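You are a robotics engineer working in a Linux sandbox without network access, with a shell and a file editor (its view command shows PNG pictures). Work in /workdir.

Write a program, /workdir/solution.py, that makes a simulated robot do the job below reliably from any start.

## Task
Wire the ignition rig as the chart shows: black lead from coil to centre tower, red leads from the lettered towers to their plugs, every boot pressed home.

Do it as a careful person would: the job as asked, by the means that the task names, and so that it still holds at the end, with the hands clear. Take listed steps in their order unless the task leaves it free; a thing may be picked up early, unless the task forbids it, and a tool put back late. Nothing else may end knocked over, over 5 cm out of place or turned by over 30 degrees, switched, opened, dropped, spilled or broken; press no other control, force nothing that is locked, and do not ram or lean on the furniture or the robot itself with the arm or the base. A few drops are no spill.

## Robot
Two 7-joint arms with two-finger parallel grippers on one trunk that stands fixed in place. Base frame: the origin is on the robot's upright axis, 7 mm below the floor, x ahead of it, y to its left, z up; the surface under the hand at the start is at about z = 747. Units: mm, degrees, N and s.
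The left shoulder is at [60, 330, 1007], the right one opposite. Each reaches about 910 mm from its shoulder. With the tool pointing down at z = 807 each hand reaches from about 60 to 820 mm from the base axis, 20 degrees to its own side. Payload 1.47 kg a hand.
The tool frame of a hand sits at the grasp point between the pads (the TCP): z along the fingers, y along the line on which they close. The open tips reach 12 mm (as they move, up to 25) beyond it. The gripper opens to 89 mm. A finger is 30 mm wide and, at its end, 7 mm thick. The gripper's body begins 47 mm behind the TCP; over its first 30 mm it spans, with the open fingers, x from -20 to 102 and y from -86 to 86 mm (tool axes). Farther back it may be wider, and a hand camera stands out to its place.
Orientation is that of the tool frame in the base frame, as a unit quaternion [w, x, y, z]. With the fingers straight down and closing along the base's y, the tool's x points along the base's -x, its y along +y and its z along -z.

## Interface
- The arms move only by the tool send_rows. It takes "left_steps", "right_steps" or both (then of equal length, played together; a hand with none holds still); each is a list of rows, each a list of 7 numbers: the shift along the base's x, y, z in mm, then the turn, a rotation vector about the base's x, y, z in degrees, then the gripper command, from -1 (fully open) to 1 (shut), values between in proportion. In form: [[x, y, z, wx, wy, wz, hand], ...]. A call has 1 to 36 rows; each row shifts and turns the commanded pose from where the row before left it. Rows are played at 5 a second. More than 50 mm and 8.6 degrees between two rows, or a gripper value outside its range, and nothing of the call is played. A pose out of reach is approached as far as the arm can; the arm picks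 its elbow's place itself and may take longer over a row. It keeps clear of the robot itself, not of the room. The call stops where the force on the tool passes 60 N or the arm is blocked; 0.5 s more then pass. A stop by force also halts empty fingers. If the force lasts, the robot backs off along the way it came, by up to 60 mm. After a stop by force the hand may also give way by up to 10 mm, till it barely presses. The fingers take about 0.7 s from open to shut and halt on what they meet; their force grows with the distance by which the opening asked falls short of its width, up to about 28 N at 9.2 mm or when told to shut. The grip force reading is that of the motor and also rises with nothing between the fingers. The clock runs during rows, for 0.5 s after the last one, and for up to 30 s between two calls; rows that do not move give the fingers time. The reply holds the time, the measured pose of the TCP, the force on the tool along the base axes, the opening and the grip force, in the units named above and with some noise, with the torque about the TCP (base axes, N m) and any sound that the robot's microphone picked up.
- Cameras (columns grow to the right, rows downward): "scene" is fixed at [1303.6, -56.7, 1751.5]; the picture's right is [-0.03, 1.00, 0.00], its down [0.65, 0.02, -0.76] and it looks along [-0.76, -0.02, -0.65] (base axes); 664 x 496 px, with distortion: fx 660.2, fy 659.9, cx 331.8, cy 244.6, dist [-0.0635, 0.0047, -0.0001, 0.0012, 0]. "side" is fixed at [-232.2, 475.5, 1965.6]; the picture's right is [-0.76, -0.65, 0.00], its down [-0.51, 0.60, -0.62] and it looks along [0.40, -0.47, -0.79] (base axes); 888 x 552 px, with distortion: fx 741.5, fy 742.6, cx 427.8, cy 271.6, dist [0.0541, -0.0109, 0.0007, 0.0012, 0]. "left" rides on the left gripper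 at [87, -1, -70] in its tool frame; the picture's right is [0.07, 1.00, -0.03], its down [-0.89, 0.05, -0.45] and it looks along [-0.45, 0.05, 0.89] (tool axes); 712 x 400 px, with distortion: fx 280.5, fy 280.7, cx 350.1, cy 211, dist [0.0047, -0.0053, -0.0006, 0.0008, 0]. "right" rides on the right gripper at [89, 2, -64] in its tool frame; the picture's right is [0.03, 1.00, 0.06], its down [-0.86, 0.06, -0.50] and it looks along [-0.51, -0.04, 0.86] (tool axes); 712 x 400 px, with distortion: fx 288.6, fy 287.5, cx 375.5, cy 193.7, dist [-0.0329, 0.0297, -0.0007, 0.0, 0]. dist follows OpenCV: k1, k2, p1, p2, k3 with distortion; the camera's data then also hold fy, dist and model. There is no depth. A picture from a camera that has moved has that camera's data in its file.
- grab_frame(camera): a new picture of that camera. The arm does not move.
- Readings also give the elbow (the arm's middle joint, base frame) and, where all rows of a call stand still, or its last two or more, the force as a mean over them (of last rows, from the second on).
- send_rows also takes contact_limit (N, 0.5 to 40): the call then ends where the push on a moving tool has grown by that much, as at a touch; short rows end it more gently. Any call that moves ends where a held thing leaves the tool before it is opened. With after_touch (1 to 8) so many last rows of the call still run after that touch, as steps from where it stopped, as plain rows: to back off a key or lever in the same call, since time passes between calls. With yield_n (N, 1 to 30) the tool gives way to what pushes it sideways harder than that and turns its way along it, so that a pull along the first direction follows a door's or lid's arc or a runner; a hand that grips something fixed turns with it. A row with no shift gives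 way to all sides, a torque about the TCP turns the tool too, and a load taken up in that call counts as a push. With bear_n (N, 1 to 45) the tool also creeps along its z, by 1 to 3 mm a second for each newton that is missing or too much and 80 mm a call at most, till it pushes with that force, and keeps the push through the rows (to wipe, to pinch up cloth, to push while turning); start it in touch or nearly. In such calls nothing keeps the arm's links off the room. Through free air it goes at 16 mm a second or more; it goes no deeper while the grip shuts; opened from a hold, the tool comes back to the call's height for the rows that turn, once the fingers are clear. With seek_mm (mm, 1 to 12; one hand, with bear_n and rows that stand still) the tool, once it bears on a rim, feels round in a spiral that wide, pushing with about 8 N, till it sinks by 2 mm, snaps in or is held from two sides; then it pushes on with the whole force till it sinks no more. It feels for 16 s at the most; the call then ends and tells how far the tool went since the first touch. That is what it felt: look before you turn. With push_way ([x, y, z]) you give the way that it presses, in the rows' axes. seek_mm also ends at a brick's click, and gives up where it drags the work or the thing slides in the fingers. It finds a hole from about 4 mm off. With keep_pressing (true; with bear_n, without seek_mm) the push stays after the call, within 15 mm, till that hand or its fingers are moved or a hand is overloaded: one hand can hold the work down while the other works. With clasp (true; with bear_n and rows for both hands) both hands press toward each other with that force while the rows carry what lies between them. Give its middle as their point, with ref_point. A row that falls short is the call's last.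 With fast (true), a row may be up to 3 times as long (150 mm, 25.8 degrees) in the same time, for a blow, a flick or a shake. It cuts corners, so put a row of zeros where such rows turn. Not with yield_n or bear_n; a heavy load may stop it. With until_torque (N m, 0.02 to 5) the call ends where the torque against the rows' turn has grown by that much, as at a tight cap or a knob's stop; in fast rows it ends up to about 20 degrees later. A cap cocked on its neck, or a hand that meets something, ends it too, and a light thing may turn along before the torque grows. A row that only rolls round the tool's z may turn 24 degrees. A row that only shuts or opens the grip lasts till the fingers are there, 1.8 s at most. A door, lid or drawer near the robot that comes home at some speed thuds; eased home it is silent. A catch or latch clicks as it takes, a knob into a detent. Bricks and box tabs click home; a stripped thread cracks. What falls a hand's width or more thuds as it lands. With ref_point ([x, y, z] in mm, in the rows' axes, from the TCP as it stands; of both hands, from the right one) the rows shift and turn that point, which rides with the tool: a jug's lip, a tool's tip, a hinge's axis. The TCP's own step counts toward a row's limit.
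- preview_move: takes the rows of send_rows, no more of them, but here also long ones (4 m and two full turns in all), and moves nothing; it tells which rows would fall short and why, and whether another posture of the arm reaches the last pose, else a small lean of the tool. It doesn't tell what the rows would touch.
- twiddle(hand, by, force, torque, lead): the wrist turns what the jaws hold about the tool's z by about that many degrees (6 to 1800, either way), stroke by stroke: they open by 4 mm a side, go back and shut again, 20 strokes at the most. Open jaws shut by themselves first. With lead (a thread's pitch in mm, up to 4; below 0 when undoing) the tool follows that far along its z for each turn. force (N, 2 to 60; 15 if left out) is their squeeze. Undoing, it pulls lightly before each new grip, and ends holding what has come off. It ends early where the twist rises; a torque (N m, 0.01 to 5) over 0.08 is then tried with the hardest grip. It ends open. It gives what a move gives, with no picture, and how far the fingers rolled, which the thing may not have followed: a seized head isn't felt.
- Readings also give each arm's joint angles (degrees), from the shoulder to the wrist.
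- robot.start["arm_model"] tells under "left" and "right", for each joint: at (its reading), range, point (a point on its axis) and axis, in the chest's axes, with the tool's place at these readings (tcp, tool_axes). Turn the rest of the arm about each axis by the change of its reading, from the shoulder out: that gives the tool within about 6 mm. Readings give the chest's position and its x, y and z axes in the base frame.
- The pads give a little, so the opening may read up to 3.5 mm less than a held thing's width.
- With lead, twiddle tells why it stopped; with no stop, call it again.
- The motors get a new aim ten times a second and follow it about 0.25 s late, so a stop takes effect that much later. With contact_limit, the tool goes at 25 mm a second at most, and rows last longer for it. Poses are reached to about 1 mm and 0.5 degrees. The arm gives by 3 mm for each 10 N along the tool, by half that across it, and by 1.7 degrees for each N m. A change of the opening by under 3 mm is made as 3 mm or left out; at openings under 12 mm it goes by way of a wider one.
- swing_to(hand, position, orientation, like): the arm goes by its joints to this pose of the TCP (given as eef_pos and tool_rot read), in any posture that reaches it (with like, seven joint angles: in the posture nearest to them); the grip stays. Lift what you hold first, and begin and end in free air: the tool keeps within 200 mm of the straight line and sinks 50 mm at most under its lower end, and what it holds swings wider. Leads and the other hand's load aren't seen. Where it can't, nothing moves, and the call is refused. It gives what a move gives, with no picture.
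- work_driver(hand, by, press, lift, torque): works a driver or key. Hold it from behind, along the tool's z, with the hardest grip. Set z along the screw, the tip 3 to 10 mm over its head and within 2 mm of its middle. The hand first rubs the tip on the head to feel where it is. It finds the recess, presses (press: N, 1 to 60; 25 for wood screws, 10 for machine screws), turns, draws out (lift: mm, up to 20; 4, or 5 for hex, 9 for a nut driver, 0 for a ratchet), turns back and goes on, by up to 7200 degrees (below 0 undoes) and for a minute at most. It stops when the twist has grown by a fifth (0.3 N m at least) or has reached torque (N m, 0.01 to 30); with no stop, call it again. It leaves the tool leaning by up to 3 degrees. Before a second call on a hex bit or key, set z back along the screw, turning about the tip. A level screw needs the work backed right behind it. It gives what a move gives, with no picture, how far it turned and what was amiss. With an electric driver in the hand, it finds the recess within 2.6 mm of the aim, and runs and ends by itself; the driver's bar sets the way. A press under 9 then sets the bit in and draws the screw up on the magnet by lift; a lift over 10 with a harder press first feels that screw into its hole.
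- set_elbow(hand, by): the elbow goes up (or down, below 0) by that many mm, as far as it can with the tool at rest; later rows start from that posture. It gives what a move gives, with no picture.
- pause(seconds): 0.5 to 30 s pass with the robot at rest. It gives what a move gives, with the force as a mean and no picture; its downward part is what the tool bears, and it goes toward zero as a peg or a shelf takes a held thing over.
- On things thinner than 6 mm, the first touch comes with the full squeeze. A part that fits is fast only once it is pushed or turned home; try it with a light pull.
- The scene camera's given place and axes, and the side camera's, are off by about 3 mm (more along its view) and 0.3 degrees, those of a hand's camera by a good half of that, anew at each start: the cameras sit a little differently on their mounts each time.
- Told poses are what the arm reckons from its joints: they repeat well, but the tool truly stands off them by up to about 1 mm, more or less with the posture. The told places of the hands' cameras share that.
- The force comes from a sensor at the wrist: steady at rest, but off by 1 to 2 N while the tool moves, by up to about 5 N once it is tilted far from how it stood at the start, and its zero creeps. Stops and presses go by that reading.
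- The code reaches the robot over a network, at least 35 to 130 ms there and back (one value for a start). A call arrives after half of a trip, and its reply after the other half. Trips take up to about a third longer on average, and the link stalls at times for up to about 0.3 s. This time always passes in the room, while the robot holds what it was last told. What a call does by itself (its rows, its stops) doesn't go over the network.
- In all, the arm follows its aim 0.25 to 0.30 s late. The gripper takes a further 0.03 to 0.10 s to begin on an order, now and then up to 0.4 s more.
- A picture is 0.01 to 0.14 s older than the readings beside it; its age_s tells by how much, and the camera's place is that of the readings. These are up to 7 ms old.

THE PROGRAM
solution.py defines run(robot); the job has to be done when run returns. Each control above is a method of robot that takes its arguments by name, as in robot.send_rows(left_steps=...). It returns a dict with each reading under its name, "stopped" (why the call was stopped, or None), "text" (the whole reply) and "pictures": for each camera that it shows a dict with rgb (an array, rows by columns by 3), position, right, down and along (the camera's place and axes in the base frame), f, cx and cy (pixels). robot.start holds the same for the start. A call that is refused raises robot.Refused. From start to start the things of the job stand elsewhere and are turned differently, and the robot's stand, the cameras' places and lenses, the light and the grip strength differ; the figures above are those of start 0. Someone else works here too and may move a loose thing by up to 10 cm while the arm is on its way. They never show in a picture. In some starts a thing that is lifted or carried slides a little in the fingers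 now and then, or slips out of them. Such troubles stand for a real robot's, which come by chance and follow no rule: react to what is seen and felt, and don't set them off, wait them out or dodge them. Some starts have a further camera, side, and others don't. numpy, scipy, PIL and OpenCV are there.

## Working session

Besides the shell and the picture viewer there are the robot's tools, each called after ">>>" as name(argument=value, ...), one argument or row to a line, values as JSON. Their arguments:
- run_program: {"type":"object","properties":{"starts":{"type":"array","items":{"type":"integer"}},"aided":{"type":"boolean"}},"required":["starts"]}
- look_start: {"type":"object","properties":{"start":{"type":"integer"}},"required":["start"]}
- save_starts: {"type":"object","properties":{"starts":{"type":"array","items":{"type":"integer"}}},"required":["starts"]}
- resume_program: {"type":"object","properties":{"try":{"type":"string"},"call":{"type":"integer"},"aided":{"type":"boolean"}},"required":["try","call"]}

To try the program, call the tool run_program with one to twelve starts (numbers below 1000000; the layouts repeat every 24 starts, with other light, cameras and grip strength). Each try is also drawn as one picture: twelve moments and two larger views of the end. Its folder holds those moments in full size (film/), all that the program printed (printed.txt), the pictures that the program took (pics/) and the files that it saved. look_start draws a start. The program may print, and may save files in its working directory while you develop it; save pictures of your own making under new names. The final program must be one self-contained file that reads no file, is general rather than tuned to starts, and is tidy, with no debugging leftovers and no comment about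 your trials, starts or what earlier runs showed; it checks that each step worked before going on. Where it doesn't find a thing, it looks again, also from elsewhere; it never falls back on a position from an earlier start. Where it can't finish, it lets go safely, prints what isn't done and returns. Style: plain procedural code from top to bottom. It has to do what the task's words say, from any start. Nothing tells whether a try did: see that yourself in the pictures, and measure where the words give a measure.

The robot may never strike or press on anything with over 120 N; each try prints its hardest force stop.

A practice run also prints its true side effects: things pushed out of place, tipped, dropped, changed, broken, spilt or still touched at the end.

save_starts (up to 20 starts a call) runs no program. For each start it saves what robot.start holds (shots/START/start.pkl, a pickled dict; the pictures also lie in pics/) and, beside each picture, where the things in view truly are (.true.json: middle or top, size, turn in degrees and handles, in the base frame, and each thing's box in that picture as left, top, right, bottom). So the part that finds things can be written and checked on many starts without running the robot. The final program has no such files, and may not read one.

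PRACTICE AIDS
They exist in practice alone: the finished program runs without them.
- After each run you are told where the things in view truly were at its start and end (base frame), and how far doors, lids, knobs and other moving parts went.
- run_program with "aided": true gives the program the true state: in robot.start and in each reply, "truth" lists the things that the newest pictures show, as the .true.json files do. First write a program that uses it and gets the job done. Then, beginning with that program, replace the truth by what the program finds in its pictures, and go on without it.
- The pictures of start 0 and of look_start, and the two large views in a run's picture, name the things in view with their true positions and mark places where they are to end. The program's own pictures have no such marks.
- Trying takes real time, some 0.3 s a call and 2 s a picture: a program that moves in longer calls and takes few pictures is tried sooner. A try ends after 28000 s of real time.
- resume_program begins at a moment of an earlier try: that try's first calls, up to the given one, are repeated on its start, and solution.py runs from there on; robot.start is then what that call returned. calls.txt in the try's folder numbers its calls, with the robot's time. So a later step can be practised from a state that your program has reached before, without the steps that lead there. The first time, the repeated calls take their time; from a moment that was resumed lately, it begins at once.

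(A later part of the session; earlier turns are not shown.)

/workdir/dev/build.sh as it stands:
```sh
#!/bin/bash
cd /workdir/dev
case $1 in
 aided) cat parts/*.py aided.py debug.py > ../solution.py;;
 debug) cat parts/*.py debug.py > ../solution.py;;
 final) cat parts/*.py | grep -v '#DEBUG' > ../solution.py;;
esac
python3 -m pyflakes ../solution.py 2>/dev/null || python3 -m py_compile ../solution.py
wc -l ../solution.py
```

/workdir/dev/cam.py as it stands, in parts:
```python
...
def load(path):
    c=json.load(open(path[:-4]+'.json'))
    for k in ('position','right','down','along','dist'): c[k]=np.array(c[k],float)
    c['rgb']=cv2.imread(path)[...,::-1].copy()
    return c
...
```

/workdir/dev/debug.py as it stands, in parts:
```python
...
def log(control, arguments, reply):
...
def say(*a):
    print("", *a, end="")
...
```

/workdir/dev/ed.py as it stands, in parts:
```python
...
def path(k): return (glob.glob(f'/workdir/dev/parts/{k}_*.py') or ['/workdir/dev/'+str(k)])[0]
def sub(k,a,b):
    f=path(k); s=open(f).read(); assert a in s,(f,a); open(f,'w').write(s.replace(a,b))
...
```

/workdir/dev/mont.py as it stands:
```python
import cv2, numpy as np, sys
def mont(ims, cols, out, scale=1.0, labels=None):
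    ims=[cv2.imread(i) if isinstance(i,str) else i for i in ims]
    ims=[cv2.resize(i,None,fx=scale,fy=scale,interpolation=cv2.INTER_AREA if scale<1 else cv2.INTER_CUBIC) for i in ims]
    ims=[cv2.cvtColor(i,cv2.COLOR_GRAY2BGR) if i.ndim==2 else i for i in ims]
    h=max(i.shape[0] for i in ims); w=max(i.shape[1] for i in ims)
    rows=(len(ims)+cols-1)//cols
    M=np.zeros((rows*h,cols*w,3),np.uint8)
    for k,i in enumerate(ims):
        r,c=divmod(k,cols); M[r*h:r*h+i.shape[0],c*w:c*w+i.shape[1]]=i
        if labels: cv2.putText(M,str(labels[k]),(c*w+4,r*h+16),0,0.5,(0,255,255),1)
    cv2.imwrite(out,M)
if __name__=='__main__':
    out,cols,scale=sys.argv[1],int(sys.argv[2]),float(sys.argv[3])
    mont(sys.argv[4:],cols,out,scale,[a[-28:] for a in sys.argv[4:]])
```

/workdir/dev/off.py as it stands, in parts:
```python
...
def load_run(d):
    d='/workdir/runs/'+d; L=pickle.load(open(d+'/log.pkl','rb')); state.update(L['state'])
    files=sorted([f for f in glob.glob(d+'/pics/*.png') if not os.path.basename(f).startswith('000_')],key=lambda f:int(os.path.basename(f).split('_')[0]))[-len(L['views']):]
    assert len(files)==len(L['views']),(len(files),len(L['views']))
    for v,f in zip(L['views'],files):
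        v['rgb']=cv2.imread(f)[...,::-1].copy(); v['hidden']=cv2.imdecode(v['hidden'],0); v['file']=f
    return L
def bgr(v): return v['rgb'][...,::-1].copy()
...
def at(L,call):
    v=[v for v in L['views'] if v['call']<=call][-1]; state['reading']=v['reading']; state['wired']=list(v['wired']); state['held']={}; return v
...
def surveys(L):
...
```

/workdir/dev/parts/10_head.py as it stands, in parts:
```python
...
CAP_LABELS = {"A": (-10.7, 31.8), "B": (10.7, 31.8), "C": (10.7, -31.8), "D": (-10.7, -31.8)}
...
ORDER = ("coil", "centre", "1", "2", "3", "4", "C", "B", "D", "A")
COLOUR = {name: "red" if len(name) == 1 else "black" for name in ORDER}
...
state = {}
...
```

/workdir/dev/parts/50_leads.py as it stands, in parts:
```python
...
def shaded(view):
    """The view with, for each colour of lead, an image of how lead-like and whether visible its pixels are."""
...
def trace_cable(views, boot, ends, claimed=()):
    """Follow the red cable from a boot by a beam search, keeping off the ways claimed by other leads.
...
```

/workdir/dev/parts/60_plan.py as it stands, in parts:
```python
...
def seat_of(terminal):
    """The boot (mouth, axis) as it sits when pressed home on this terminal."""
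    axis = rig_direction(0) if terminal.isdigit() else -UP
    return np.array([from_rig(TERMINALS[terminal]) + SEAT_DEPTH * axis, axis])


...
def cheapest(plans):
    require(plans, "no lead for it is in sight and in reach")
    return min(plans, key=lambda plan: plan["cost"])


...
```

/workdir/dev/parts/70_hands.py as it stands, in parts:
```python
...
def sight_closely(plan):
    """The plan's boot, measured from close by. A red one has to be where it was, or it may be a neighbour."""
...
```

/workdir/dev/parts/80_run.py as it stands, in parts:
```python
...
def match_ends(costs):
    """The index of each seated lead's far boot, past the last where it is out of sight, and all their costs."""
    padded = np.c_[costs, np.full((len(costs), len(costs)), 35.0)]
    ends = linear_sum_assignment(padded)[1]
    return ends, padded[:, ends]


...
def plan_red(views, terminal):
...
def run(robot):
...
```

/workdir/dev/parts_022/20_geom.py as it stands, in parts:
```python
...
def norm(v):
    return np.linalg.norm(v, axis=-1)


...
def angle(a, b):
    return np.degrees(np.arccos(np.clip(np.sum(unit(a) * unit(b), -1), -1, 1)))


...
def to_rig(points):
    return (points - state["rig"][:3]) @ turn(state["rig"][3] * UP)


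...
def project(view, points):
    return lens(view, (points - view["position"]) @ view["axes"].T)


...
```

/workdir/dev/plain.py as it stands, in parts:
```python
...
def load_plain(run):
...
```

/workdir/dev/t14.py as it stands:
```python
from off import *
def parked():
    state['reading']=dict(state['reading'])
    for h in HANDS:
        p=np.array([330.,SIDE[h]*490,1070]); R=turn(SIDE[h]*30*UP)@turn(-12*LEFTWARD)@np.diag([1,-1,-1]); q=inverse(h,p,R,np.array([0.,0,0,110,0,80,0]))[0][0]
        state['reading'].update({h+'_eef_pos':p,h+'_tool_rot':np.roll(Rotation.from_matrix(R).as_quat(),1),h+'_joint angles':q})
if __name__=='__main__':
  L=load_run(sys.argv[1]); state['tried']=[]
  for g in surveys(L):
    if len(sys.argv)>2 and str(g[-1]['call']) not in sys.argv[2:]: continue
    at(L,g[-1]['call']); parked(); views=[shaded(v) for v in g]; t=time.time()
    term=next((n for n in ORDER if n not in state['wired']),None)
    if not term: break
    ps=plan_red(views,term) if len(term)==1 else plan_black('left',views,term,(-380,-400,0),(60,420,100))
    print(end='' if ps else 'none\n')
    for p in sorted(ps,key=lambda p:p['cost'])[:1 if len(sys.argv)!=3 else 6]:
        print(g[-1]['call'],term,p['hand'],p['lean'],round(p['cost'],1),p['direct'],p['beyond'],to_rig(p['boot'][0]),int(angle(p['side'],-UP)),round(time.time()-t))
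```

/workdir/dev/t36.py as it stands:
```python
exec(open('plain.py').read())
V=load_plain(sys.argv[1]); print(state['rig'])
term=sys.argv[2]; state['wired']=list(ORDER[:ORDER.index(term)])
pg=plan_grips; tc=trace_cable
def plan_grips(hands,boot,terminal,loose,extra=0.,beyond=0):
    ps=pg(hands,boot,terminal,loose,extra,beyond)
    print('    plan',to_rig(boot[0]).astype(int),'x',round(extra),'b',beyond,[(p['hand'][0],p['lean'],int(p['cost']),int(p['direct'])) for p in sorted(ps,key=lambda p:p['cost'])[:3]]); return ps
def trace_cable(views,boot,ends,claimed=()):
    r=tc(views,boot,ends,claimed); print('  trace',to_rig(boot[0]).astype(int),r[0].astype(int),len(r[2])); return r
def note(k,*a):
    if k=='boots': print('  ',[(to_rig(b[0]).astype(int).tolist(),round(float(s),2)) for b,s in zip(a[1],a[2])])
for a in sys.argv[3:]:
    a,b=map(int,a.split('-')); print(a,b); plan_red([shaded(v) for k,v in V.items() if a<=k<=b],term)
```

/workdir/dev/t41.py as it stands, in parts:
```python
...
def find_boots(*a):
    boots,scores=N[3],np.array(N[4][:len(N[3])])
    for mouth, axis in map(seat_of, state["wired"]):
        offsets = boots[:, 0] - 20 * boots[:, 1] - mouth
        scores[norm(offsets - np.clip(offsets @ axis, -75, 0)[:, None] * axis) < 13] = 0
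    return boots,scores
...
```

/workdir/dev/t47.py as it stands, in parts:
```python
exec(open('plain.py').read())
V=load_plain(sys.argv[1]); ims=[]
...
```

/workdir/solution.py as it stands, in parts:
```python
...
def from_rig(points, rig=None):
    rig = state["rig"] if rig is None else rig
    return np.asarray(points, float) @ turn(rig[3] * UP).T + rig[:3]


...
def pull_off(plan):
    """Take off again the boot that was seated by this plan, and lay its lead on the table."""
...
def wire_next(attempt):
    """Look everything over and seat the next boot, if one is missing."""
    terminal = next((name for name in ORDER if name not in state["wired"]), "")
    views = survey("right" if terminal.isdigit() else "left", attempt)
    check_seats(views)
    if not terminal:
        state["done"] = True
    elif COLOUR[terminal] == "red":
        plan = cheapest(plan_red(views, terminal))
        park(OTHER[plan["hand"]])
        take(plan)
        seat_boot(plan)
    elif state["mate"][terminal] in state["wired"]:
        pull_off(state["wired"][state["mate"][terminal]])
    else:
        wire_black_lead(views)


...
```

View /workdir/v/a.png

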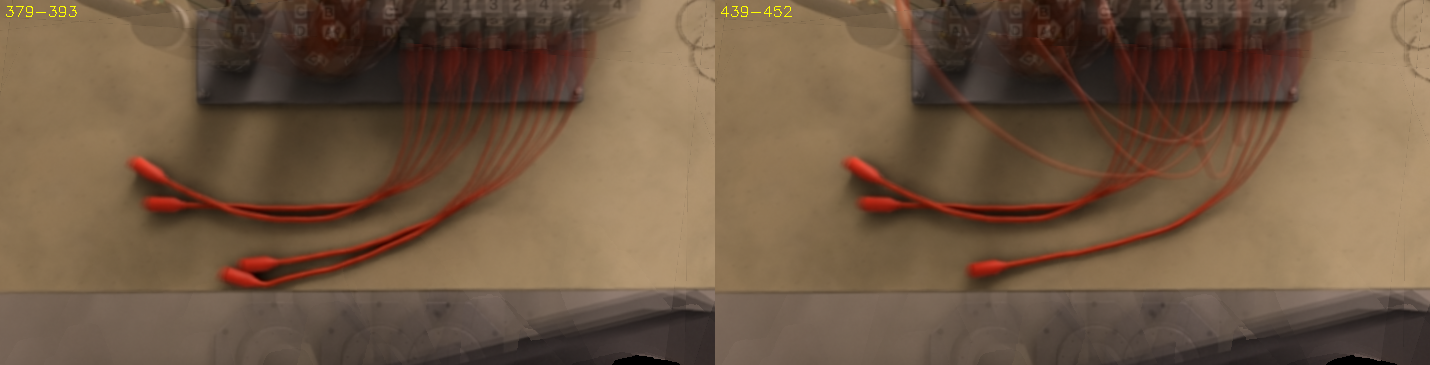

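```bash
cd /workdir/dev; cat > t50.py <<'E'
exec(open('plain.py').read())
V=load_plain('031_start12001')
term='C'; state['wired']=list(ORDER[:ORDER.index(term)])
plan=cheapest(plan_red([shaded(v) for k,v in V.items() if 379<=k<=393],term))
print(plan['hand'],plan['lean'],to_rig(plan['boot'][0]),plan['boot'][1]*100,plan['side']*100)
def close_views(plan): return [shaded(V[398]),shaded(V[400])]
def note(k,*a):
    global B
    if k=='close':
        prior, boots, lengths, scores, same, best = a; B=boots
        for b,l,s,m in zip(boots,lengths,scores,same): print(to_rig(b[0]),b[1]*100,l,s,m,(b[0]-prior[0])@np.cross(prior[1],plan['side']),norm(b[0]-prior[0]),angle(b[1],prior[1]))
        print(best)
b=sight_closely(plan)
ims=[]
for k in (398,400):
    im=cv2.resize(bgr(V[k]),None,fx=4,fy=4,interpolation=cv2.INTER_CUBIC)
    for bb,c in [(x,(255,255,0)) for x in B]+[(plan['boot'],(255,0,0)),(b,(0,255,0))]:
        p=(project(V[k],np.array([bb[0],bb[0]-47*bb[1]]))*4+1.5).astype(int); cv2.line(im,tuple(p[0]),tuple(p[1]),c,1); cv2.circle(im,tuple(p[0]),3,c)
    c=p.mean(0).astype(int); ims.append(im[max(c[1]-300,0):c[1]+300,c[0]-300:c[0]+300])
mont(ims,2,'/workdir/v/a.png',1,['a','b'])
E
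python t50.py; sed -n '/^3[67][0-9]/p' ../runs/031_start12001/calls.txt | head -5 | cut -c1-200; wc -l ../runs/031_start12001/calls.txt
```

```text
left 45 [-290.6  119.6   12.5] [15.2 98.7  5.8] [-12.    7.7 -99. ]
[-301.6  143.9   12.7] [49.3 86.8  6.7] 52.09942128361442 0.7602333440241359 True 8.661644145228903 26.72726268867481 20.83049712255995
[-292.2  120.5   10.7] [12.9 99.1  2. ] 52.730571794505636 0.7525535795660246 True 1.2755570293138532 2.5675476477945844 2.5716073662202534
[-219.8   54.9    7.2] [-24.  -96.7  -8.2] 50.63275888440296 0.44292325920802245 False -64.42178670115187 96.0230514843559 174.6443889122959
[-296.8  114.6   43.6] [14.5 98.5 -9.2] 43.358194157196664 0.46784129653658185 False 10.671446087264448 32.13269331490338 8.651205120218036
[-292.2  120.6   10.5] [12.8 99.2  0.6] 52.549758684444235 0.7522404441237449 True 1.2863339131477634 2.796723316254637 3.279352602230367
0
360 566.2 s send_rows
361 567.2 s send_rows
362 568.2 s send_rows
363 570.2 s send_rows
364 571.0 s send_rows
531 ../runs/031_start12001/calls.txt
```

View /workdir/v/a.png

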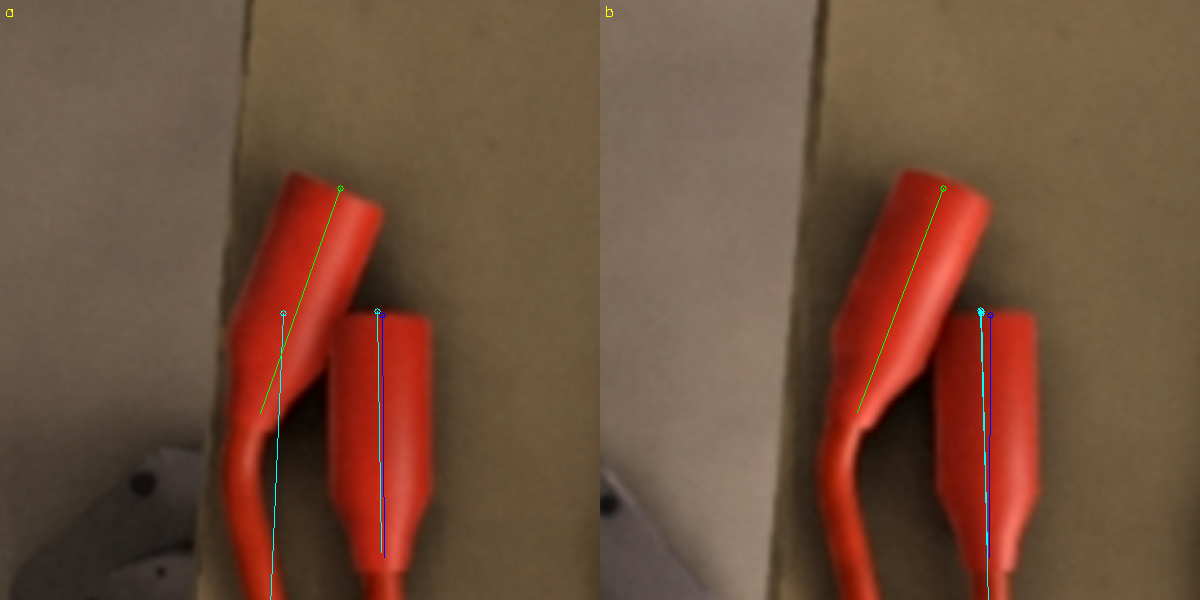

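```bash
cd /workdir/dev; ls ../runs | tail -60 | tr '\n' ' '; nproc; cat t46.py; cat > t51.py <<'E'
exec(open('plain.py').read())
from multiprocessing import Pool
def one(views,tag):
    boots, scores = find_boots(views, "red", (-480, -540, -10), (80, 480, 130), 20)
    boots, doubts = boots[scores > 0.46], 30 * np.maximum(0.8 - scores[scores > 0.46], 0)
    towers=[n for n in state['wired'] if n in CAP_LABELS]
    ends=np.r_[[seat_of(n) for n in towers],boots]
    costs=np.array([trace_cable(views,seat_of(p),ends)[0] for p in '1234'])+np.r_[np.zeros(len(towers)),doubts]
    return tag,towers,costs
def work(run):
    cv2.setNumThreads(1)
    if run.startswith('031'):
        V=load_plain(run); state['wired']=list(ORDER[:7])
        return [one([shaded(v) for k,v in V.items() if a<=k<=b],run) for a,b in((439,452),(455,468),(471,485))]
    L=load_run(run); out=[]
    for s in surveys(L):
        at(L,s[-1]['call'])
        if 'C' in state['wired']: out.append(one([shaded(v) for v in s],f"{run}:{s[-1]['call']}"))
    return out
if __name__=='__main__':
    runs=['031_start12001']+sorted(os.path.basename(d) for d in glob.glob('/workdir/runs/030_*'))
    R=sum(Pool(4).map(work,runs),[]); pickle.dump(R,open('/tmp/t51.pkl','wb'))
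    for tag,towers,c in R:
        n=len(towers); print(tag,towers[-1],c[:,n-1].astype(int),'free',c[:,n:].min(1,initial=99).astype(int))
E
time OMP_NUM_THREADS=1 python t51.py
```

```text
021_start1021 021_start1023 021_start1024 021_start1029 022_start2400 022_start2401 022_start2404 022_start2406 022_start2413 022_start2420 022_start2421 023_start4803 023_start4805 023_start4808 023_start4809 023_start4810 023_start4811 023_start4814 023_start4817 023_start4818 023_start4819 025_start7200 025_start7201 025_start7202 025_start7204 025_start7206 025_start7207 025_start7211 025_start7213 025_start7215 025_start7216 025_start7221 025_start7222 027_start7211 028_start7211 029_start7204 030_start9602 030_start9603 030_start9604 030_start9605 030_start9608 030_start9611 030_start9613 030_start9616 030_start9618 030_start9620 030_start9622 030_start9646 031_start12000 031_start12001 031_start12002 031_start12003 031_start12005 031_start12007 031_start12009 031_start12011 031_start12014 031_start12016 031_start12019 031_start12022 2
exec(open('plain.py').read())
L=load_run(sys.argv[1]); state['tried']=[]
exec(open('t36.py').read().split('\n',3)[3].split('for a in sys.argv')[0])
for g in surveys(L):
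    if str(g[-1]['call']) not in sys.argv[2:]: continue
    at(L,g[-1]['call']); parked(); views=[shaded(v) for v in g]
    print([to_rig(np.unique(t[2],axis=0)).astype(int).tolist() for t in truth_leads(g) if t[0]=='red'])
    term=next((n for n in ORDER if n not in state['wired'] and len(n)==1),None); print(g[-1]['call'],term); plan_red(views,term)
031_start12001 C [99 99 10 99] free [ 4  5 99  6]
031_start12001 C [99 99 12 99] free [ 5  5 99  6]
031_start12001 C [99 99 12 99] free [ 4  5 99  5]
030_start9602:434 C [99 99 99 25] free [8 5 5 8]
030_start9602:488 B [99 99 26 19] free [ 8  5 14 71]
030_start9602:523 B [99 99 12 17] free [ 5  5 15 18]
030_start9602:584 D [99 23 99 91] free [ 5 11 53 99]
030_start9602:639 A [10 19 51 28] free [99 99 99 99]
030_start9603:442 C [99 99 99 12] free [ 5  5 12 99]
030_start9603:501 B [99 99 27 23] free [ 5  5 99 99]
030_start9603:549 D [99 76 99 53] free [ 5 13 99 99]
030_start9603:597 A [20 12 21 13] free [99 99 99 99]
030_start9604:413 C [99 99 99 29] free [ 9  5  5 19]
030_start9604:467 B [99 99 25 16] free [ 9  5 30 99]
030_start9604:505 B [99 99 29 45] free [ 6  5 28 99]
030_start9604:563 D [99 19 99 98] free [ 7 12 99 99]
030_start9604:611 A [11 18 65 37] free [99 99 99 99]
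030_start9605:466 C [99 99 99 99] free [ 5  4  5 19]
030_start9605:518 B [99 99 19 25] free [ 4  4 25 74]
030_start9605:566 D [99 10 27 99] free [ 5 99 99 99]
030_start9605:610 A [15 22 36 53] free [99 99 99 99]
030_start9608:393 C [99 99 99 15] free [ 4  4  4 99]
030_start9608:440 B [99 99 38 26] free [ 4  4 99 99]
030_start9608:505 D [99 20 99 29] free [ 4 99 99 99]
030_start9608:550 A [10 22 33 12] free [99 99 99 99]
030_start9611:420 C [99 99 99 28] free [ 7  5  4 15]
030_start9611:472 B [99 99 28 21] free [ 8  4 27 99]
030_start9611:505 B [99 99 24 23] free [ 9  4 28 99]
030_start9611:539 B [99 99 35 27] free [ 9 11 15 33]
030_start9611:604 D [99 15 99 70] free [ 5 99 99 99]
030_start9611:656 A [10 29 91 62] free [99 99 99 99]
030_start9613:419 C [99 99 99 10] free [13  6  5 99]
030_start9613:475 B [99 99 10 19] free [17  5 32 99]
030_start9613:530 D [13  9 21 15] free [13 99 99 99]
030_start9613:583 A [53 16 24 13] free [99 99 99 99]
030_start9616:426 C [99 99 99 11] free [ 4  5  7 99]
030_start9616:490 B [99 99 16 18] free [ 4  4 14 99]
030_start9616:549 D [99 99 99 71] free [ 4 99 99 99]
030_start9616:601 A [10 23 23 12] free [99 99 99 99]
030_start9618:506 C [99 99 99 13] free [ 5  5  6 99]
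030_start9618:578 C [99 99 99 14] free [ 5 11  7 99]
030_start9618:614 C [99 99 99 14] free [ 5 12  7 99]
030_start9618:666 B [99 99 39 18] free [ 5  9 12 99]
030_start9618:734 D [99 28 99 51] free [ 5 99 54 99]
030_start9618:784 A [13 53 99 19] free [99 99 99 99]
030_start9620:472 C [99 99 99 23] free [ 5  5  5 20]
030_start9620:518 B [99 99 23 21] free [ 5  5 99 99]
030_start9620:573 D [99 99 99 67] free [ 5 19 99 99]
030_start9620:618 A [10 13 25 17] free [99 99 99 99]
030_start9622:439 C [99 99 99 99] free [ 4  5  4 14]
030_start9622:495 B [99 99 35 21] free [ 4  5 99 99]
030_start9622:552 D [99 99 99 51] free [ 4 28 99 99]
030_start9622:590 D [99 99 99 99] free [ 5 30 99 99]
030_start9622:642 A [10 99 49 42] free [99 99 99 99]
030_start9646:418 C [99 99 99 26] free [ 5  4  4 14]
030_start9646:472 B [99 99 16 14] free [ 5  4 20 77]
030_start9646:530 D [99 16 99 68] free [ 5  9 40 99]
030_start9646:575 A [ 9 18 74 23] free [99 99 99 99]
real	4m8.364s
user	7m10.368s
sys	0m5.821s
```

```bash
cd /workdir/dev; cat > t52.py <<'E'
exec(open('plain.py').read())
mate=dict(zip('ABCD',(0,2,3,1)))
out=[]
for f in glob.glob('/tmp/t51*.pkl'):
  for tag,towers,c in pickle.load(open(f,'rb')):
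    n=len(towers)
    if n==4: continue
    c=c[:,n:]; anchors=[k for k in range(4) if k not in [mate[t] for t in towers]]; rows=anchors+[mate[towers[-1]]]
    tot=[match_ends(np.delete(c[rows],k,0))[1].trace() for k in range(len(rows))]
    out.append((tot[-1]-min(tot[:-1]),tag,towers[-1],np.array(tot)))
print(len(out))
for o in sorted(out,key=lambda o:-o[0])[:25]: print(*o)
E
python t52.py; ls ../runs/*/log.pkl | sed 's/.*runs.//;s/.log.pkl//' | tr '\n' ' '; grep -n "def pull_off" -A18 parts/70_hands.py; grep -n "def sight_closely" -A20 parts/70_hands.py; grep -n "def plan_red" -A18 parts/80_run.py; cat resume.py presume.py
```

```text
46
29.46541695532741 031_start12001 C [45.9 45.4 15.7 45.2]
28.954086288735873 031_start12001 C [46.7 46.1 16.8 45.8]
28.925976234523272 031_start12001 C [46.6 46.  16.6 45.5]
0.18981879227973053 030_start9602:434 C [46.2 49.5 49.  46.4]
7.105427357601002e-15 030_start9604:413 C [46.4 50.6 59.6 46.4]
0.0 030_start9602:488 B [40.7 43.8 40.7]
0.0 030_start9604:467 B [40.7 44.1 40.7]
0.0 030_start9611:420 C [45.5 47.5 53.9 45.5]
0.0 030_start9611:472 B [40.  43.3 40. ]
0.0 030_start9611:505 B [39.9 44.4 39.9]
-3.173147985418691 030_start9611:539 B [27.  24.2 21.1]
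-3.390950490255367 030_start9618:666 B [44.1 18.3 14.9]
-3.724028669319968 030_start9646:530 D [9.4 5.7]
-5.248635289466098 030_start9604:563 D [12.5  7.3]
-5.2885312924591785 030_start9602:584 D [11.2  5.9]
-8.00497663941538 030_start9603:549 D [13.2  5.2]
-9.442684210852061 030_start9646:418 C [44.6 45.8 25.  15.5]
-9.620369680229896 030_start9622:439 C [45.3 44.8 24.9 15.2]
-9.718188840077577 030_start9616:490 B [39.7 19.3  9.6]
-9.9300475474474 030_start9602:523 B [37.7 21.1 11.2]
-14.104619756932799 030_start9620:573 D [19.3  5.2]
-14.533907273807577 030_start9605:466 C [45.  45.1 29.6 15. ]
-14.866098419725393 030_start9620:472 C [46.  45.8 31.4 16.5]
-16.15257609707112 030_start9646:472 B [29.1 26.4 10.2]
-17.133166092387228 030_start9613:419 C [46.3 58.1 54.9 29.1]
008_start15 008_start2 008_start4 008_start6 009_start15 009_start2 009_start4 009_start6 010_start15 010_start2 010_start4 010_start6 011_start0 011_start1 011_start13 011_start18 011_start21 011_start4 012_start0 012_start13 012_start21 012_start3 012_start5 012_start7 013_start120 013_start125 013_start128 013_start129 013_start133 013_start141 014_start120 017_start250 017_start251 017_start253 017_start254 017_start257 017_start259 017_start260 017_start261 017_start262 018_start262 019_start260 020_start262 021_start1010 021_start1014 021_start1015 021_start1021 021_start1023 021_start1024 021_start1029 022_start2400 022_start2401 022_start2404 022_start2406 022_start2413 022_start2420 022_start2421 027_start7211 028_start7211 029_start7204 030_start9602 030_start9603 030_start9604 030_start9605 030_start9608 030_start9611 030_start9613 030_start9616 030_start9618 030_start9620 030_start9622 030_start9646 238:def pull_off(plan):
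239-    """Take off again the boot that was seated by this plan, and lay its lead on the table."""
240-    hand, seat, side = plan["hand"], seat_of(plan["terminal"]), plan["end side"]
241-    home, axes = holding_pose(seat, side, plan["lean"])
242-    park(OTHER[hand])
243-    set_opening(hand, 40)
244-    travel(hand, home - 50 * side - 30 * axes[:, 2], axes, plan["end joints"], free_height())
245-    lower(hand, home, axes, side)
246-    set_opening(hand, 0)
247-    slide(hand, -30 * seat[1], pace=3, rest=2)
248-    if "pop" in state["heard"]:
249-        state["held"][hand] = state["wired"].pop(plan["terminal"])
250-        slide(hand, 110 * UP)
251-        lay_down(hand)
252-    else:
253-        let_go(hand)
254-
255-
28:def sight_closely(plan):
29-    """The plan's boot, measured from close by. A red one has to be where it was, or it may be a neighbour."""
30-    views, colour, (mouth, axis) = close_views(plan), COLOUR[plan["terminal"]], plan["boot"]
31-    middle, reach = to_rig(mouth - 20 * axis), np.array((70, 70, 15 if colour == "red" else 65))
32-    boots = find_boots(views, colour, middle - reach, middle + reach, 5)[0]
33-    boots, lengths, scores = refine_boots(views, colour, np.r_[boots, [plan["boot"]]], 60)
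34-    moved, (aside, away) = boots[:, 0] - mouth, (9, 28) if colour == "red" else (70, 70)
35-    same = (abs(moved @ np.cross(axis, plan["side"])) < aside) & (norm(moved) < away) & (angle(boots[:, 1], axis) < 35)
36-    best = np.argmax(scores * same)
37-    note("close", plan["boot"], boots, lengths, scores, same, best)  #DEBUG
38-    require(same[best] and scores[best] > 0.5, "the boot is not where it was seen")
39-    boot = boots[best]
40-    u, _, height = to_rig(boot[0] - 15 * boot[1])
41-    gap = height - 0.185 * lengths[best] - 10 * abs(boot[1, 2])
42-    if -5 < gap < 2.5 and u > TABLE_EDGE:
43-        boot[0, 2] -= 0.8 * gap
44-    return boot
45-
46-
47-def holding(hand):
48-    return reading(hand, "grip_width") > 3
147:def plan_red(views, terminal):
148-    boots, scores = find_boots(views, "red", (-480, -540, -10), (80, 480, 130), 20)
149-    boots, doubts = boots[scores > 0.46], 30 * np.maximum(0.8 - scores[scores > 0.46], 0)
150-    note("boots", "red", boots, scores)  #DEBUG
151-    anchors = [name for name in state["wired"] if state["mate"][name] not in state["wired"]]
152-    traces = [trace_cable(views, seat_of(name), boots) for name in anchors]
153-    costs = np.reshape([trace[0] for trace in traces], (len(anchors), len(boots)))
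154-    if state["mate"][terminal] in anchors:
155-        note("pairs", anchors, costs + doubts, boots)  #DEBUG
156-        return plan_free_end(views, terminal, anchors, boots, costs + doubts, [trace[1] for trace in traces])
157-    spare = np.all(costs.T > match_ends(costs + doubts)[1].diagonal() + 8, 1)
158-    return plan_unused(views, terminal, boots, doubts, np.flatnonzero(spare)[:8])
159-
160-
161-def hold_up(plan, place, axis):
162-    """Bring the held boot to this place and direction in the rig's frame, with the hand above it."""
163-    hand, axis = plan["hand"], turn(state["rig"][3] * UP) @ unit(axis)
164-    position, axes = holding_pose((from_rig(place), axis), across(-UP, axis), plan["lean"])
165-    _, joints, strain = postures(hand, position[None], axes[None])
from off import *
# resume.py run:call[:drop] ... : append a hook to solution.py that restores what the program knew at that call
import base64
R={}
for a in sys.argv[1:]:
    run_,call,*x=a.split(':'); L=pickle.load(open(f'/workdir/runs/{run_}/log.pkl','rb')); v=[v for v in L['views'] if v['call']>=int(call)][0]
    s={k:L['state'][k] for k in('rig','mount','mate','model','chest')}; s['wired']={n[2]['terminal']:n[2] for n in L['notes'] if n[0]=='plan' and n[1]<=v['index'] and n[2]['terminal'] in v['wired']}; s['drop']=x
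    line=[c for c in L['calls'] if c.split()[0]==call][0]; R[float(line.split()[1][2:])]=s; print(list(s['wired']),line[:60])
open('/workdir/solution.py','a').write(f'''
import base64
RESUMES = pickle.loads(base64.b64decode({base64.b64encode(pickle.dumps(R))!r}))
plain_begin = begin
def begin(robot):
    RESUME = RESUMES[min(RESUMES, key=lambda t: abs(t - robot.start["clock"]))]
    robot.start.setdefault("arm_model", RESUME["model"]); robot.start.setdefault("chest position", RESUME["chest"])
    plain_begin(robot); state.update(RESUME)
    for hand in RESUME["drop"]:
        let_go(hand); withdraw(hand)
locate_rig = read_chart = lambda attempt: None
''')
exec(open('plain.py').read())
# presume.py run:pic:terminal ... : hook for resuming a plain run just before the survey that begins with this picture
import base64
R={}
for a in sys.argv[1:]:
    run_,pic,term=a.split(':'); V=load_plain(run_)
    lines=[l.split() for l in open(f'/workdir/runs/{run_}/calls.txt') if l[0].isdigit()]; g=[l for l in lines if l[3]=='grab_frame'][2:]
    l=g[list(V).index(int(pic))]
    s={k:state[k] for k in('rig','mount','mate','model','chest')}; s['wired']={n:{} for n in ORDER[:ORDER.index(term)]}; s['drop']=[]; R[float(l[1])]=s; print(run_,'call',l[0])
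t=open('resume.py').read(); exec(t[t.index("open('/workdir/solution.py','a')"):])
```

```bash
cd /workdir/dev; cp -r parts /tmp/parts_031; cat > t53.py <<'E'
from off import *
n=0
for f in sorted(glob.glob('/workdir/runs/0[123]*/log.pkl')):
    if f.split('/')[3][:3]<'017': continue
    L=pickle.load(open(f,'rb')); state.update(L['state'])
    for x in L['notes']:
        if x[0]=='plan': plan=x[2]
        if x[0]=='close':
            (mouth,axis),boots,lengths,scores,same,best=x[2:]; n+=1
            aside,away=(9,28) if COLOUR[plan['terminal']]=='red' else (70,70)
            moved=boots[:,0]-mouth
            s0=(abs(moved @ np.cross(axis, plan["side"])) < aside) & (norm(moved) < away) & (angle(boots[:, 1], axis) < 35); b0=np.argmax(scores*s0)
            moved=boots[:,0]-20*boots[:,1]-(mouth-20*axis)
            s1=(abs(moved @ np.cross(axis, plan["side"])) < aside) & (norm(moved) < away) & (angle(boots[:, 1], axis) < 35); b1=np.argmax((scores-0.15*norm(moved)/away)*s1)
            ok0=s0[b0] and scores[b0]>.5; ok1=s1[b1] and scores[b1]>.5
            if ok0!=ok1 or (ok0 and norm(boots[b0,0]-boots[b1,0])>1.5): print(f.split('/')[3],plan['terminal'],ok0,ok1,round(scores[b0],2),round(scores[b1],2),moved[b0],moved[b1])
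print(n)
E
python t53.py
sed -e "s/runs=\['031_start12001'\]+.*/runs=sorted(os.path.basename(d) for d in glob.glob('\/workdir\/runs\/02[12]_*'))/" -e 's/t51.pkl/t51b.pkl/' -e 's/Pool(4)/Pool(2)/' t51.py > t51b.py; OMP_NUM_THREADS=1 python t51b.py >/dev/null; python t52.py | head -16
```

```text
017_start251 4 True True 0.87 0.87 [-0.7 -2.8  0.4] [-0.8 -2.6 -0.8]
017_start251 B True True 0.87 0.87 [-0.2 -0.9 -1.3] [-0.3 -0.7 -0.2]
017_start253 1 True True 0.88 0.88 [-1.   0.6  2.5] [-1.   0.6  1.9]
017_start261 coil True True 0.66 0.65 [-1.5 -0.5 -6.7] [ 0.5 -1.4  2.5]
022_start2413 1 True True 0.88 0.88 [-1.3 -1.1  1. ] [-1.2 -0.9 -0.2]
022_start2421 coil True True 0.9 0.9 [-0.2  1.3 -1.2] [-0.3  1.4  0.3]
030_start9603 coil True True 0.9 0.9 [-1.3 -1.2 -1.7] [-1.2 -1.2  0.5]
030_start9604 coil True True 0.91 0.91 [-0.8  1.  -1.9] [-0.8  1.1  0.5]
030_start9611 B True True 0.87 0.87 [-0.  -0.3 -1.2] [-0.  -0.4  0.4]
030_start9618 A True True 0.87 0.87 [ 0.5  0.  -2. ] [ 0.5 -0.  -0.4]
030_start9622 coil True True 0.91 0.91 [-0.8 -0.5 -1.6] [-0.7 -0.4  0.4]
391
93
29.46541695532741 031_start12001 C [45.9 45.4 15.7 45.2]
28.954086288735873 031_start12001 C [46.7 46.1 16.8 45.8]
28.925976234523272 031_start12001 C [46.6 46.  16.6 45.5]
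0.18981879227973053 030_start9602:434 C [46.2 49.5 49.  46.4]
7.105427357601002e-15 021_start1015:490 C [74.6 53.6 64.6 53.6]
7.105427357601002e-15 030_start9604:413 C [46.4 50.6 59.6 46.4]
0.0 021_start1024:514 B [70. 40. 40.]
0.0 022_start2400:409 C [78.5 49.1 52.7 49.1]
0.0 022_start2400:460 B [70.  40.3 40.3]
0.0 022_start2420:474 C [64.6 46.4 51.8 46.4]
0.0 022_start2420:529 B [70. 40. 40.]
0.0 030_start9602:488 B [40.7 43.8 40.7]
0.0 030_start9604:467 B [40.7 44.1 40.7]
0.0 030_start9611:420 C [45.5 47.5 53.9 45.5]
0.0 030_start9611:472 B [40.  43.3 40. ]
```

```bash
cd /workdir/dev; cat ed.py; python - <<'E'
from ed import *
sub('70','''    moved, (aside, away) = boots[:, 0] - mouth, (9, 28) if colour == "red" else (70, 70)
''','''    moved, (aside, away) = boots[:, 0] - 20 * boots[:, 1] - from_rig(middle), (9, 28) if colour == "red" else (70, 70)
''')
sub('70','''    best = np.argmax(scores * same)
''','''    best = np.argmax(same * (scores - 0.2 * (norm(moved) / away) ** 2))
''')
sub('70','''def pull_off(plan):
    """Take off again the boot that was seated by this plan, and lay its lead on the table."""
    hand, seat, side = plan["hand"], seat_of(plan["terminal"]), plan["end side"]
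''','''def pull_off(terminal):
    """Take this terminal's boot off again with the grip that seated it, and lay its lead on the table."""
    plan, seat = state["wired"][terminal], seat_of(terminal)
    hand, side = plan["hand"], plan["end side"]
''')
sub('70','''state["wired"].pop(plan["terminal"])''','''state["wired"].pop(terminal)''')
sub('80','''pull_off(state["wired"][state["mate"][terminal]])''','''pull_off(state["mate"][terminal])''')
sub('80','''def plan_red(views, terminal):
''','''def check_pairing(views, anchors, boots, costs, doubts):
    """Take the last boot off again if the lead meant for its terminal plainly still ends on the table."""
    last = list(state["wired"])[-1]
    if last in anchors or COLOUR[last] == "black":
        return
    costs = np.r_[costs, [trace_cable(views, seat_of(state["mate"][last]), boots)[0]]] + doubts
    totals = [match_ends(np.delete(costs, row, 0))[1].trace() for row in range(len(costs))]
    if min(totals) < totals[-1] - 6:
        state["wired"][last]["terminal"] = state["mate"][anchors[np.argmin(totals)]]
        pull_off(last)
        raise RuntimeError(f"{last} had got the wrong lead")


def plan_red(views, terminal):
''')
sub('80','''        return plan_free_end(views''','''        check_pairing(views, anchors, boots, costs, doubts)
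        return plan_free_end(views''')
E
python t50.py | tail -1; ./build.sh debug
cat >> ../solution.py <<'E'

true_free_end = plan_free_end
FOOLED = []
def plan_free_end(views, terminal, anchors, boots, costs, ways):
    start = int(state["robot"].start["left_eef_pos"][0] * 10) % 3
    if terminal == "CBD"[start] and not FOOLED:
        own = anchors.index(state["mate"][terminal]); anchors = list(anchors)
        anchors[own], anchors[own - 1] = anchors[own - 1], anchors[own]
    return true_free_end(views, terminal, anchors, boots, costs, ways)
true_seat = seat_boot
def seat_boot(plan):
    true_seat(plan)
    if plan["terminal"] == "CBD"[int(state["robot"].start["left_eef_pos"][0] * 10) % 3] and not FOOLED:
        FOOLED.append(1); say("FOOLED")
E
```

```text
import glob
def path(k): return (glob.glob(f'/workdir/dev/parts/{k}_*.py') or ['/workdir/dev/'+str(k)])[0]
def sub(k,a,b):
    f=path(k); s=open(f).read(); assert a in s,(f,a); open(f,'w').write(s.replace(a,b))
def between(k,a,b,new):
    f=path(k); s=open(f).read(); i=s.index(a); j=s.index(b,i) if b else len(s); open(f,'w').write(s[:i]+new+s[j:])
1
1503 ../solution.py
```

>>> run_program(
  starts=[12001,14400,14403,14405,14409,14416],
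  aided=true,
)

```text
start 12001: the program ran to its end; ended at 777 s after 559 calls; force stops 0; side effects: none; picture: runs/033_start12001/film.png
truly, at the start (base frame, mm): black ignition lead middle [589.0, 101.0, 759.0]; black lead boot middle [664.0, 233.0, 760.0], turned -37.0 degrees; black lead boot middle [496.0, -18.0, 759.0], turned -41.0 degrees; red ignition lead middle [321.0, -34.0, 754.0]; red lead boot middle [401.0, 207.0, 759.0], turned -25.0 degrees; red lead boot middle [308.0, -286.0, 759.0], turned 9.0 degrees; red ignition lead middle [376.0, 28.0, 757.0]; red lead boot middle [399.0, 279.0, 759.0], turned -36.0 degrees; red lead boot middle [356.0, -227.0, 759.0], turned -10.0 degrees; red ignition lead middle [555.0, -155.0, 761.0]; red lead boot middle [516.0, 89.0, 760.0], turned 13.0 degrees; red lead boot middle [476.0, -384.0, 760.0], turned -55.0 degrees; red ignition lead middle [455.0, -1.0, 754.0]; red lead boot middle [498.0, 253.0, 759.0], turned -10.0 degrees; red lead boot middle [406.0, -253.0, 759.0], turned -10.0 degrees
truly, at the end (base frame, mm): black ignition lead middle [672.0, 60.0, 969.0]; black lead boot middle [675.0, 124.0, 887.0], turned -53.0 degrees; black lead boot middle [647.0, 2.0, 895.0], turned -110.0 degrees; red ignition lead middle [528.0, -117.0, 884.0]; red lead boot middle [663.0, -27.0, 883.0], turned 71.0 degrees; red lead boot middle [544.0, -270.0, 800.0], turned 75.0 degrees; red ignition lead middle [565.0, -77.0, 895.0]; red lead boot middle [675.0, 22.0, 883.0], turned -22.0 degrees; red lead boot middle [556.0, -217.0, 800.0], turned 74.0 degrees; red ignition lead middle [523.0, -62.0, 913.0]; red lead boot middle [617.0, -15.0, 883.0], turned -18.0 degrees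; red lead boot middle [582.0, -110.0, 800.0], turned 78.0 degrees; red ignition lead middle [519.0, -57.0, 897.0]; red lead boot middle [628.0, 33.0, 882.0], turned -45.0 degrees; red lead boot middle [569.0, -163.0, 800.0], turned 78.0 degrees

start 14400: the program ran to its end; ended at 1028 s after 732 calls; force stops 0; side effects: none; picture: runs/033_start14400/film.png
truly, at the start (base frame, mm): black ignition lead middle [418.0, 21.0, 752.0]; black lead boot middle [431.0, 171.0, 756.0], turned -2.0 degrees; black lead boot middle [390.0, -127.0, 756.0], turned -5.0 degrees; red ignition lead middle [271.0, -101.0, 751.0]; red lead boot middle [235.0, 145.0, 756.0], turned 19.0 degrees; red lead boot middle [219.0, -348.0, 756.0], turned -19.0 degrees; red ignition lead middle [334.0, -6.0, 752.0]; red lead boot middle [393.0, 232.0, 756.0], turned -9.0 degrees; red lead boot middle [334.0, -257.0, 757.0], turned 0.0 degrees; red ignition lead middle [334.0, -170.0, 754.0]; red lead boot middle [237.0, 65.0, 756.0], turned 30.0 degrees; red lead boot middle [369.0, -422.0, 757.0], turned -179.0 degrees; red ignition lead middle [464.0, 28.0, 751.0]; red lead boot middle [471.0, 285.0, 756.0], turned 9.0 degrees; red lead boot middle [424.0, -224.0, 756.0], turned -21.0 degrees; wiring chart middle [709.0, -256.0, 882.0], turned -92.0 degrees
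truly, at the end (base frame, mm): black ignition lead middle [550.0, 10.0, 967.0]; black lead boot middle [541.0, 75.0, 885.0], turned -48.0 degrees; black lead boot middle [535.0, -50.0, 894.0], turned -113.0 degrees; red ignition lead middle [433.0, -181.0, 857.0]; red lead boot middle [556.0, -76.0, 881.0], turned 92.0 degrees; red lead boot middle [481.0, -336.0, 797.0], turned 81.0 degrees; red ignition lead middle [405.0, -162.0, 879.0]; red lead boot middle [508.0, -73.0, 881.0], turned 3.0 degrees; red lead boot middle [487.0, -228.0, 797.0], turned 86.0 degrees; red ignition lead middle [452.0, -143.0, 866.0]; red lead boot middle [560.0, -26.0, 881.0], turned 37.0 degrees; red lead boot middle [484.0, -282.0, 796.0], turned -96.0 degrees; red ignition lead middle [407.0, -96.0, 882.0]; red lead boot middle [511.0, -24.0, 881.0], turned -34.0 degrees; red lead boot middle [489.0, -171.0, 797.0], turned 82.0 degrees

start 14403: the program ran to its end; ended at 924 s after 658 calls; force stops 0; side effects: none; picture: runs/033_start14403/film.png
truly, at the start (base frame, mm): black ignition lead middle [467.0, 42.0, 747.0]; black lead boot middle [512.0, 186.0, 751.0], turned -18.0 degrees; black lead boot middle [410.0, -98.0, 751.0], turned -23.0 degrees; red ignition lead middle [241.0, -158.0, 746.0]; red lead boot middle [283.0, 93.0, 751.0], turned -18.0 degrees; red lead boot middle [220.0, -413.0, 751.0], turned -5.0 degrees; red ignition lead middle [309.0, -31.0, 746.0]; red lead boot middle [340.0, 223.0, 751.0], turned -7.0 degrees; red lead boot middle [293.0, -286.0, 751.0], turned 3.0 degrees; red ignition lead middle [381.0, -23.0, 746.0]; red lead boot middle [423.0, 229.0, 751.0], turned -7.0 degrees; red lead boot middle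 [316.0, -270.0, 751.0], turned -16.0 degrees; red ignition lead middle [450.0, -125.0, 749.0]; red lead boot middle [429.0, 129.0, 752.0], turned -168.0 degrees; red lead boot middle [424.0, -377.0, 751.0], turned -15.0 degrees
truly, at the end (base frame, mm): black ignition lead middle [564.0, 9.0, 959.0]; black lead boot middle [561.0, 74.0, 878.0], turned -56.0 degrees; black lead boot middle [551.0, -51.0, 885.0], turned -95.0 degrees; red ignition lead middle [455.0, -194.0, 891.0]; red lead boot middle [571.0, -78.0, 874.0], turned 85.0 degrees; red lead boot middle [489.0, -334.0, 794.0], turned 74.0 degrees; red ignition lead middle [471.0, -144.0, 885.0]; red lead boot middle [577.0, -28.0, 873.0], turned -12.0 degrees; red lead boot middle [493.0, -280.0, 793.0], turned 80.0 degrees; red ignition lead middle [429.0, -146.0, 892.0]; red lead boot middle [523.0, -72.0, 873.0], turned 11.0 degrees; red lead boot middle [499.0, -226.0, 792.0], turned 86.0 degrees; red ignition lead middle [432.0, -103.0, 893.0]; red lead boot middle [527.0, -23.0, 873.0], turned -72.0 degrees; red lead boot middle [504.0, -171.0, 792.0], turned 85.0 degrees

start 14405: the program ran to its end; ended at 1079 s after 744 calls; force stops 0; side effects: none; picture: runs/033_start14405/film.png
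truly, at the start (base frame, mm): black ignition lead middle [510.0, 123.0, 741.0]; black lead boot middle [500.0, 274.0, 745.0], turned 13.0 degrees; black lead boot middle [525.0, -28.0, 745.0], turned 13.0 degrees; red ignition lead middle [335.0, -5.0, 740.0]; red lead boot middle [357.0, 251.0, 745.0], turned -7.0 degrees; red lead boot middle [336.0, -262.0, 745.0], turned 7.0 degrees; red ignition lead middle [409.0, -206.0, 740.0]; red lead boot middle [381.0, 41.0, 745.0], turned 23.0 degrees; red lead boot middle [361.0, -456.0, 745.0], turned -14.0 degrees; red ignition lead middle [451.0, -41.0, 740.0]; red lead boot middle [386.0, 204.0, 745.0], turned 8.0 degrees; red lead boot middle [450.0, -289.0, 745.0], turned -17.0 degrees; red ignition lead middle [491.0, -97.0, 740.0]; red lead boot middle [448.0, 156.0, 745.0], turned 9.0 degrees; red lead boot middle [524.0, -353.0, 745.0], turned 8.0 degrees
truly, at the end (base frame, mm): black ignition lead middle [619.0, 70.0, 956.0]; black lead boot middle [607.0, 134.0, 874.0], turned -40.0 degrees; black lead boot middle [618.0, 9.0, 882.0], turned -144.0 degrees; red ignition lead middle [560.0, -96.0, 890.0]; red lead boot middle [640.0, 36.0, 869.0], turned -3.0 degrees; red lead boot middle [600.0, -227.0, 787.0], turned 89.0 degrees; red ignition lead middle [546.0, -144.0, 873.0]; red lead boot middle [644.0, -14.0, 870.0], turned 91.0 degrees; red lead boot middle [606.0, -282.0, 786.0], turned 93.0 degrees; red ignition lead middle [513.0, -105.0, 861.0]; red lead boot middle [596.0, -18.0, 869.0], turned 32.0 degrees; red lead boot middle [597.0, -174.0, 786.0], turned 99.0 degrees; red ignition lead middle [517.0, -65.0, 893.0]; red lead boot middle [592.0, 32.0, 869.0], turned -15.0 degrees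; red lead boot middle [592.0, -119.0, 786.0], turned 97.0 degrees

start 14409: the program ran to its end; ended at 1020 s after 736 calls; force stops 0; side effects: none; picture: runs/033_start14409/film.png
truly, at the start (base frame, mm): black ignition lead middle [504.0, 66.0, 737.0]; black lead boot middle [488.0, 216.0, 740.0], turned 1.0 degrees; black lead boot middle [526.0, -84.0, 740.0], turned 10.0 degrees; red ignition lead middle [341.0, -1.0, 736.0]; red lead boot middle [364.0, 254.0, 740.0], turned -8.0 degrees; red lead boot middle [336.0, -257.0, 740.0], turned 4.0 degrees; red ignition lead middle [482.0, 63.0, 740.0]; red lead boot middle [506.0, 308.0, 740.0], turned 7.0 degrees; red lead boot middle [363.0, -155.0, 742.0], turned -48.0 degrees; red ignition lead middle [418.0, -49.0, 736.0]; red lead boot middle [394.0, 204.0, 740.0], turned 14.0 degrees; red lead boot middle [410.0, -304.0, 740.0], turned -1.0 degrees; red ignition lead middle [453.0, 53.0, 736.0]; red lead boot middle [448.0, 310.0, 740.0], turned 1.0 degrees; red lead boot middle [453.0, -203.0, 740.0], turned 1.0 degrees
truly, at the end (base frame, mm): black ignition lead middle [637.0, 114.0, 948.0]; black lead boot middle [631.0, 178.0, 867.0], turned -40.0 degrees; black lead boot middle [625.0, 53.0, 875.0], turned -96.0 degrees; red ignition lead middle [538.0, -95.0, 878.0]; red lead boot middle [647.0, 26.0, 863.0], turned 83.0 degrees; red lead boot middle [576.0, -234.0, 782.0], turned 81.0 degrees; red ignition lead middle [511.0, 0.0, 882.0]; red lead boot middle [602.0, 79.0, 863.0], turned -16.0 degrees; red lead boot middle [584.0, -69.0, 782.0], turned 84.0 degrees; red ignition lead middle [549.0, -44.0, 868.0]; red lead boot middle [650.0, 77.0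, 863.0], turned -5.0 degrees; red lead boot middle [579.0, -180.0, 782.0], turned 87.0 degrees; red ignition lead middle [506.0, -47.0, 880.0]; red lead boot middle [599.0, 30.0, 863.0], turned 6.0 degrees; red lead boot middle [581.0, -125.0, 782.0], turned 89.0 degrees

start 14416: the program ran to its end; ended at 959 s after 677 calls; force stops 0; side effects: none; picture: runs/033_start14416/film.png
truly, at the start (base frame, mm): black ignition lead middle [581.0, -41.0, 745.0]; black lead boot middle [507.0, 91.0, 745.0], turned 28.0 degrees; black lead boot middle [632.0, -183.0, 746.0], turned 3.0 degrees; red ignition lead middle [540.0, -144.0, 743.0]; red lead boot middle [419.0, 82.0, 745.0], turned 17.0 degrees; red lead boot middle [656.0, -373.0, 745.0], turned -153.0 degrees; red ignition lead middle [475.0, -3.0, 745.0]; red lead boot middle [389.0, 238.0, 745.0], turned 23.0 degrees; red lead boot middle [525.0, -254.0, 745.0], turned 2.0 degrees; red ignition lead middle [519.0, -133.0, 740.0]; red lead boot middle [463.0, 118.0, 745.0], turned 12.0 degrees; red lead boot middle [570.0, -385.0, 745.0], turned 12.0 degrees; red ignition lead middle [574.0, 0.0, 740.0]; red lead boot middle [479.0, 239.0, 745.0], turned 21.0 degrees; red lead boot middle [665.0, -241.0, 745.0], turned 20.0 degrees
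truly, at the end (base frame, mm): black ignition lead middle [690.0, 123.0, 956.0]; black lead boot middle [669.0, 183.0, 873.0], turned -27.0 degrees; black lead boot middle [698.0, 61.0, 881.0], turned -86.0 degrees; red ignition lead middle [637.0, -28.0, 885.0]; red lead boot middle [716.0, 91.0, 868.0], turned -175.0 degrees; red lead boot middle [703.0, -123.0, 785.0], turned -76.0 degrees; red ignition lead middle [652.0, -107.0, 883.0]; red lead boot middle [726.0, 41.0, 869.0], turned 97.0 degrees; red lead boot middle [727.0, -229.0, 786.0], turned 98.0 degrees; red ignition lead middle [524.0, -71.0, 750.0]; red lead boot middle [448.0, 153.0, 745.0], turned -2.0 degrees; red lead boot middle [715.0, -176.0, 785.0], turned 107.0 degrees; red ignition lead middle [518.0, 46.0, 751.0]; red lead boot middle [472.0, 279.0, 745.0], turned -5.0 degrees; red lead boot middle [690.0, -69.0, 785.0], turned 105.0 degrees
```

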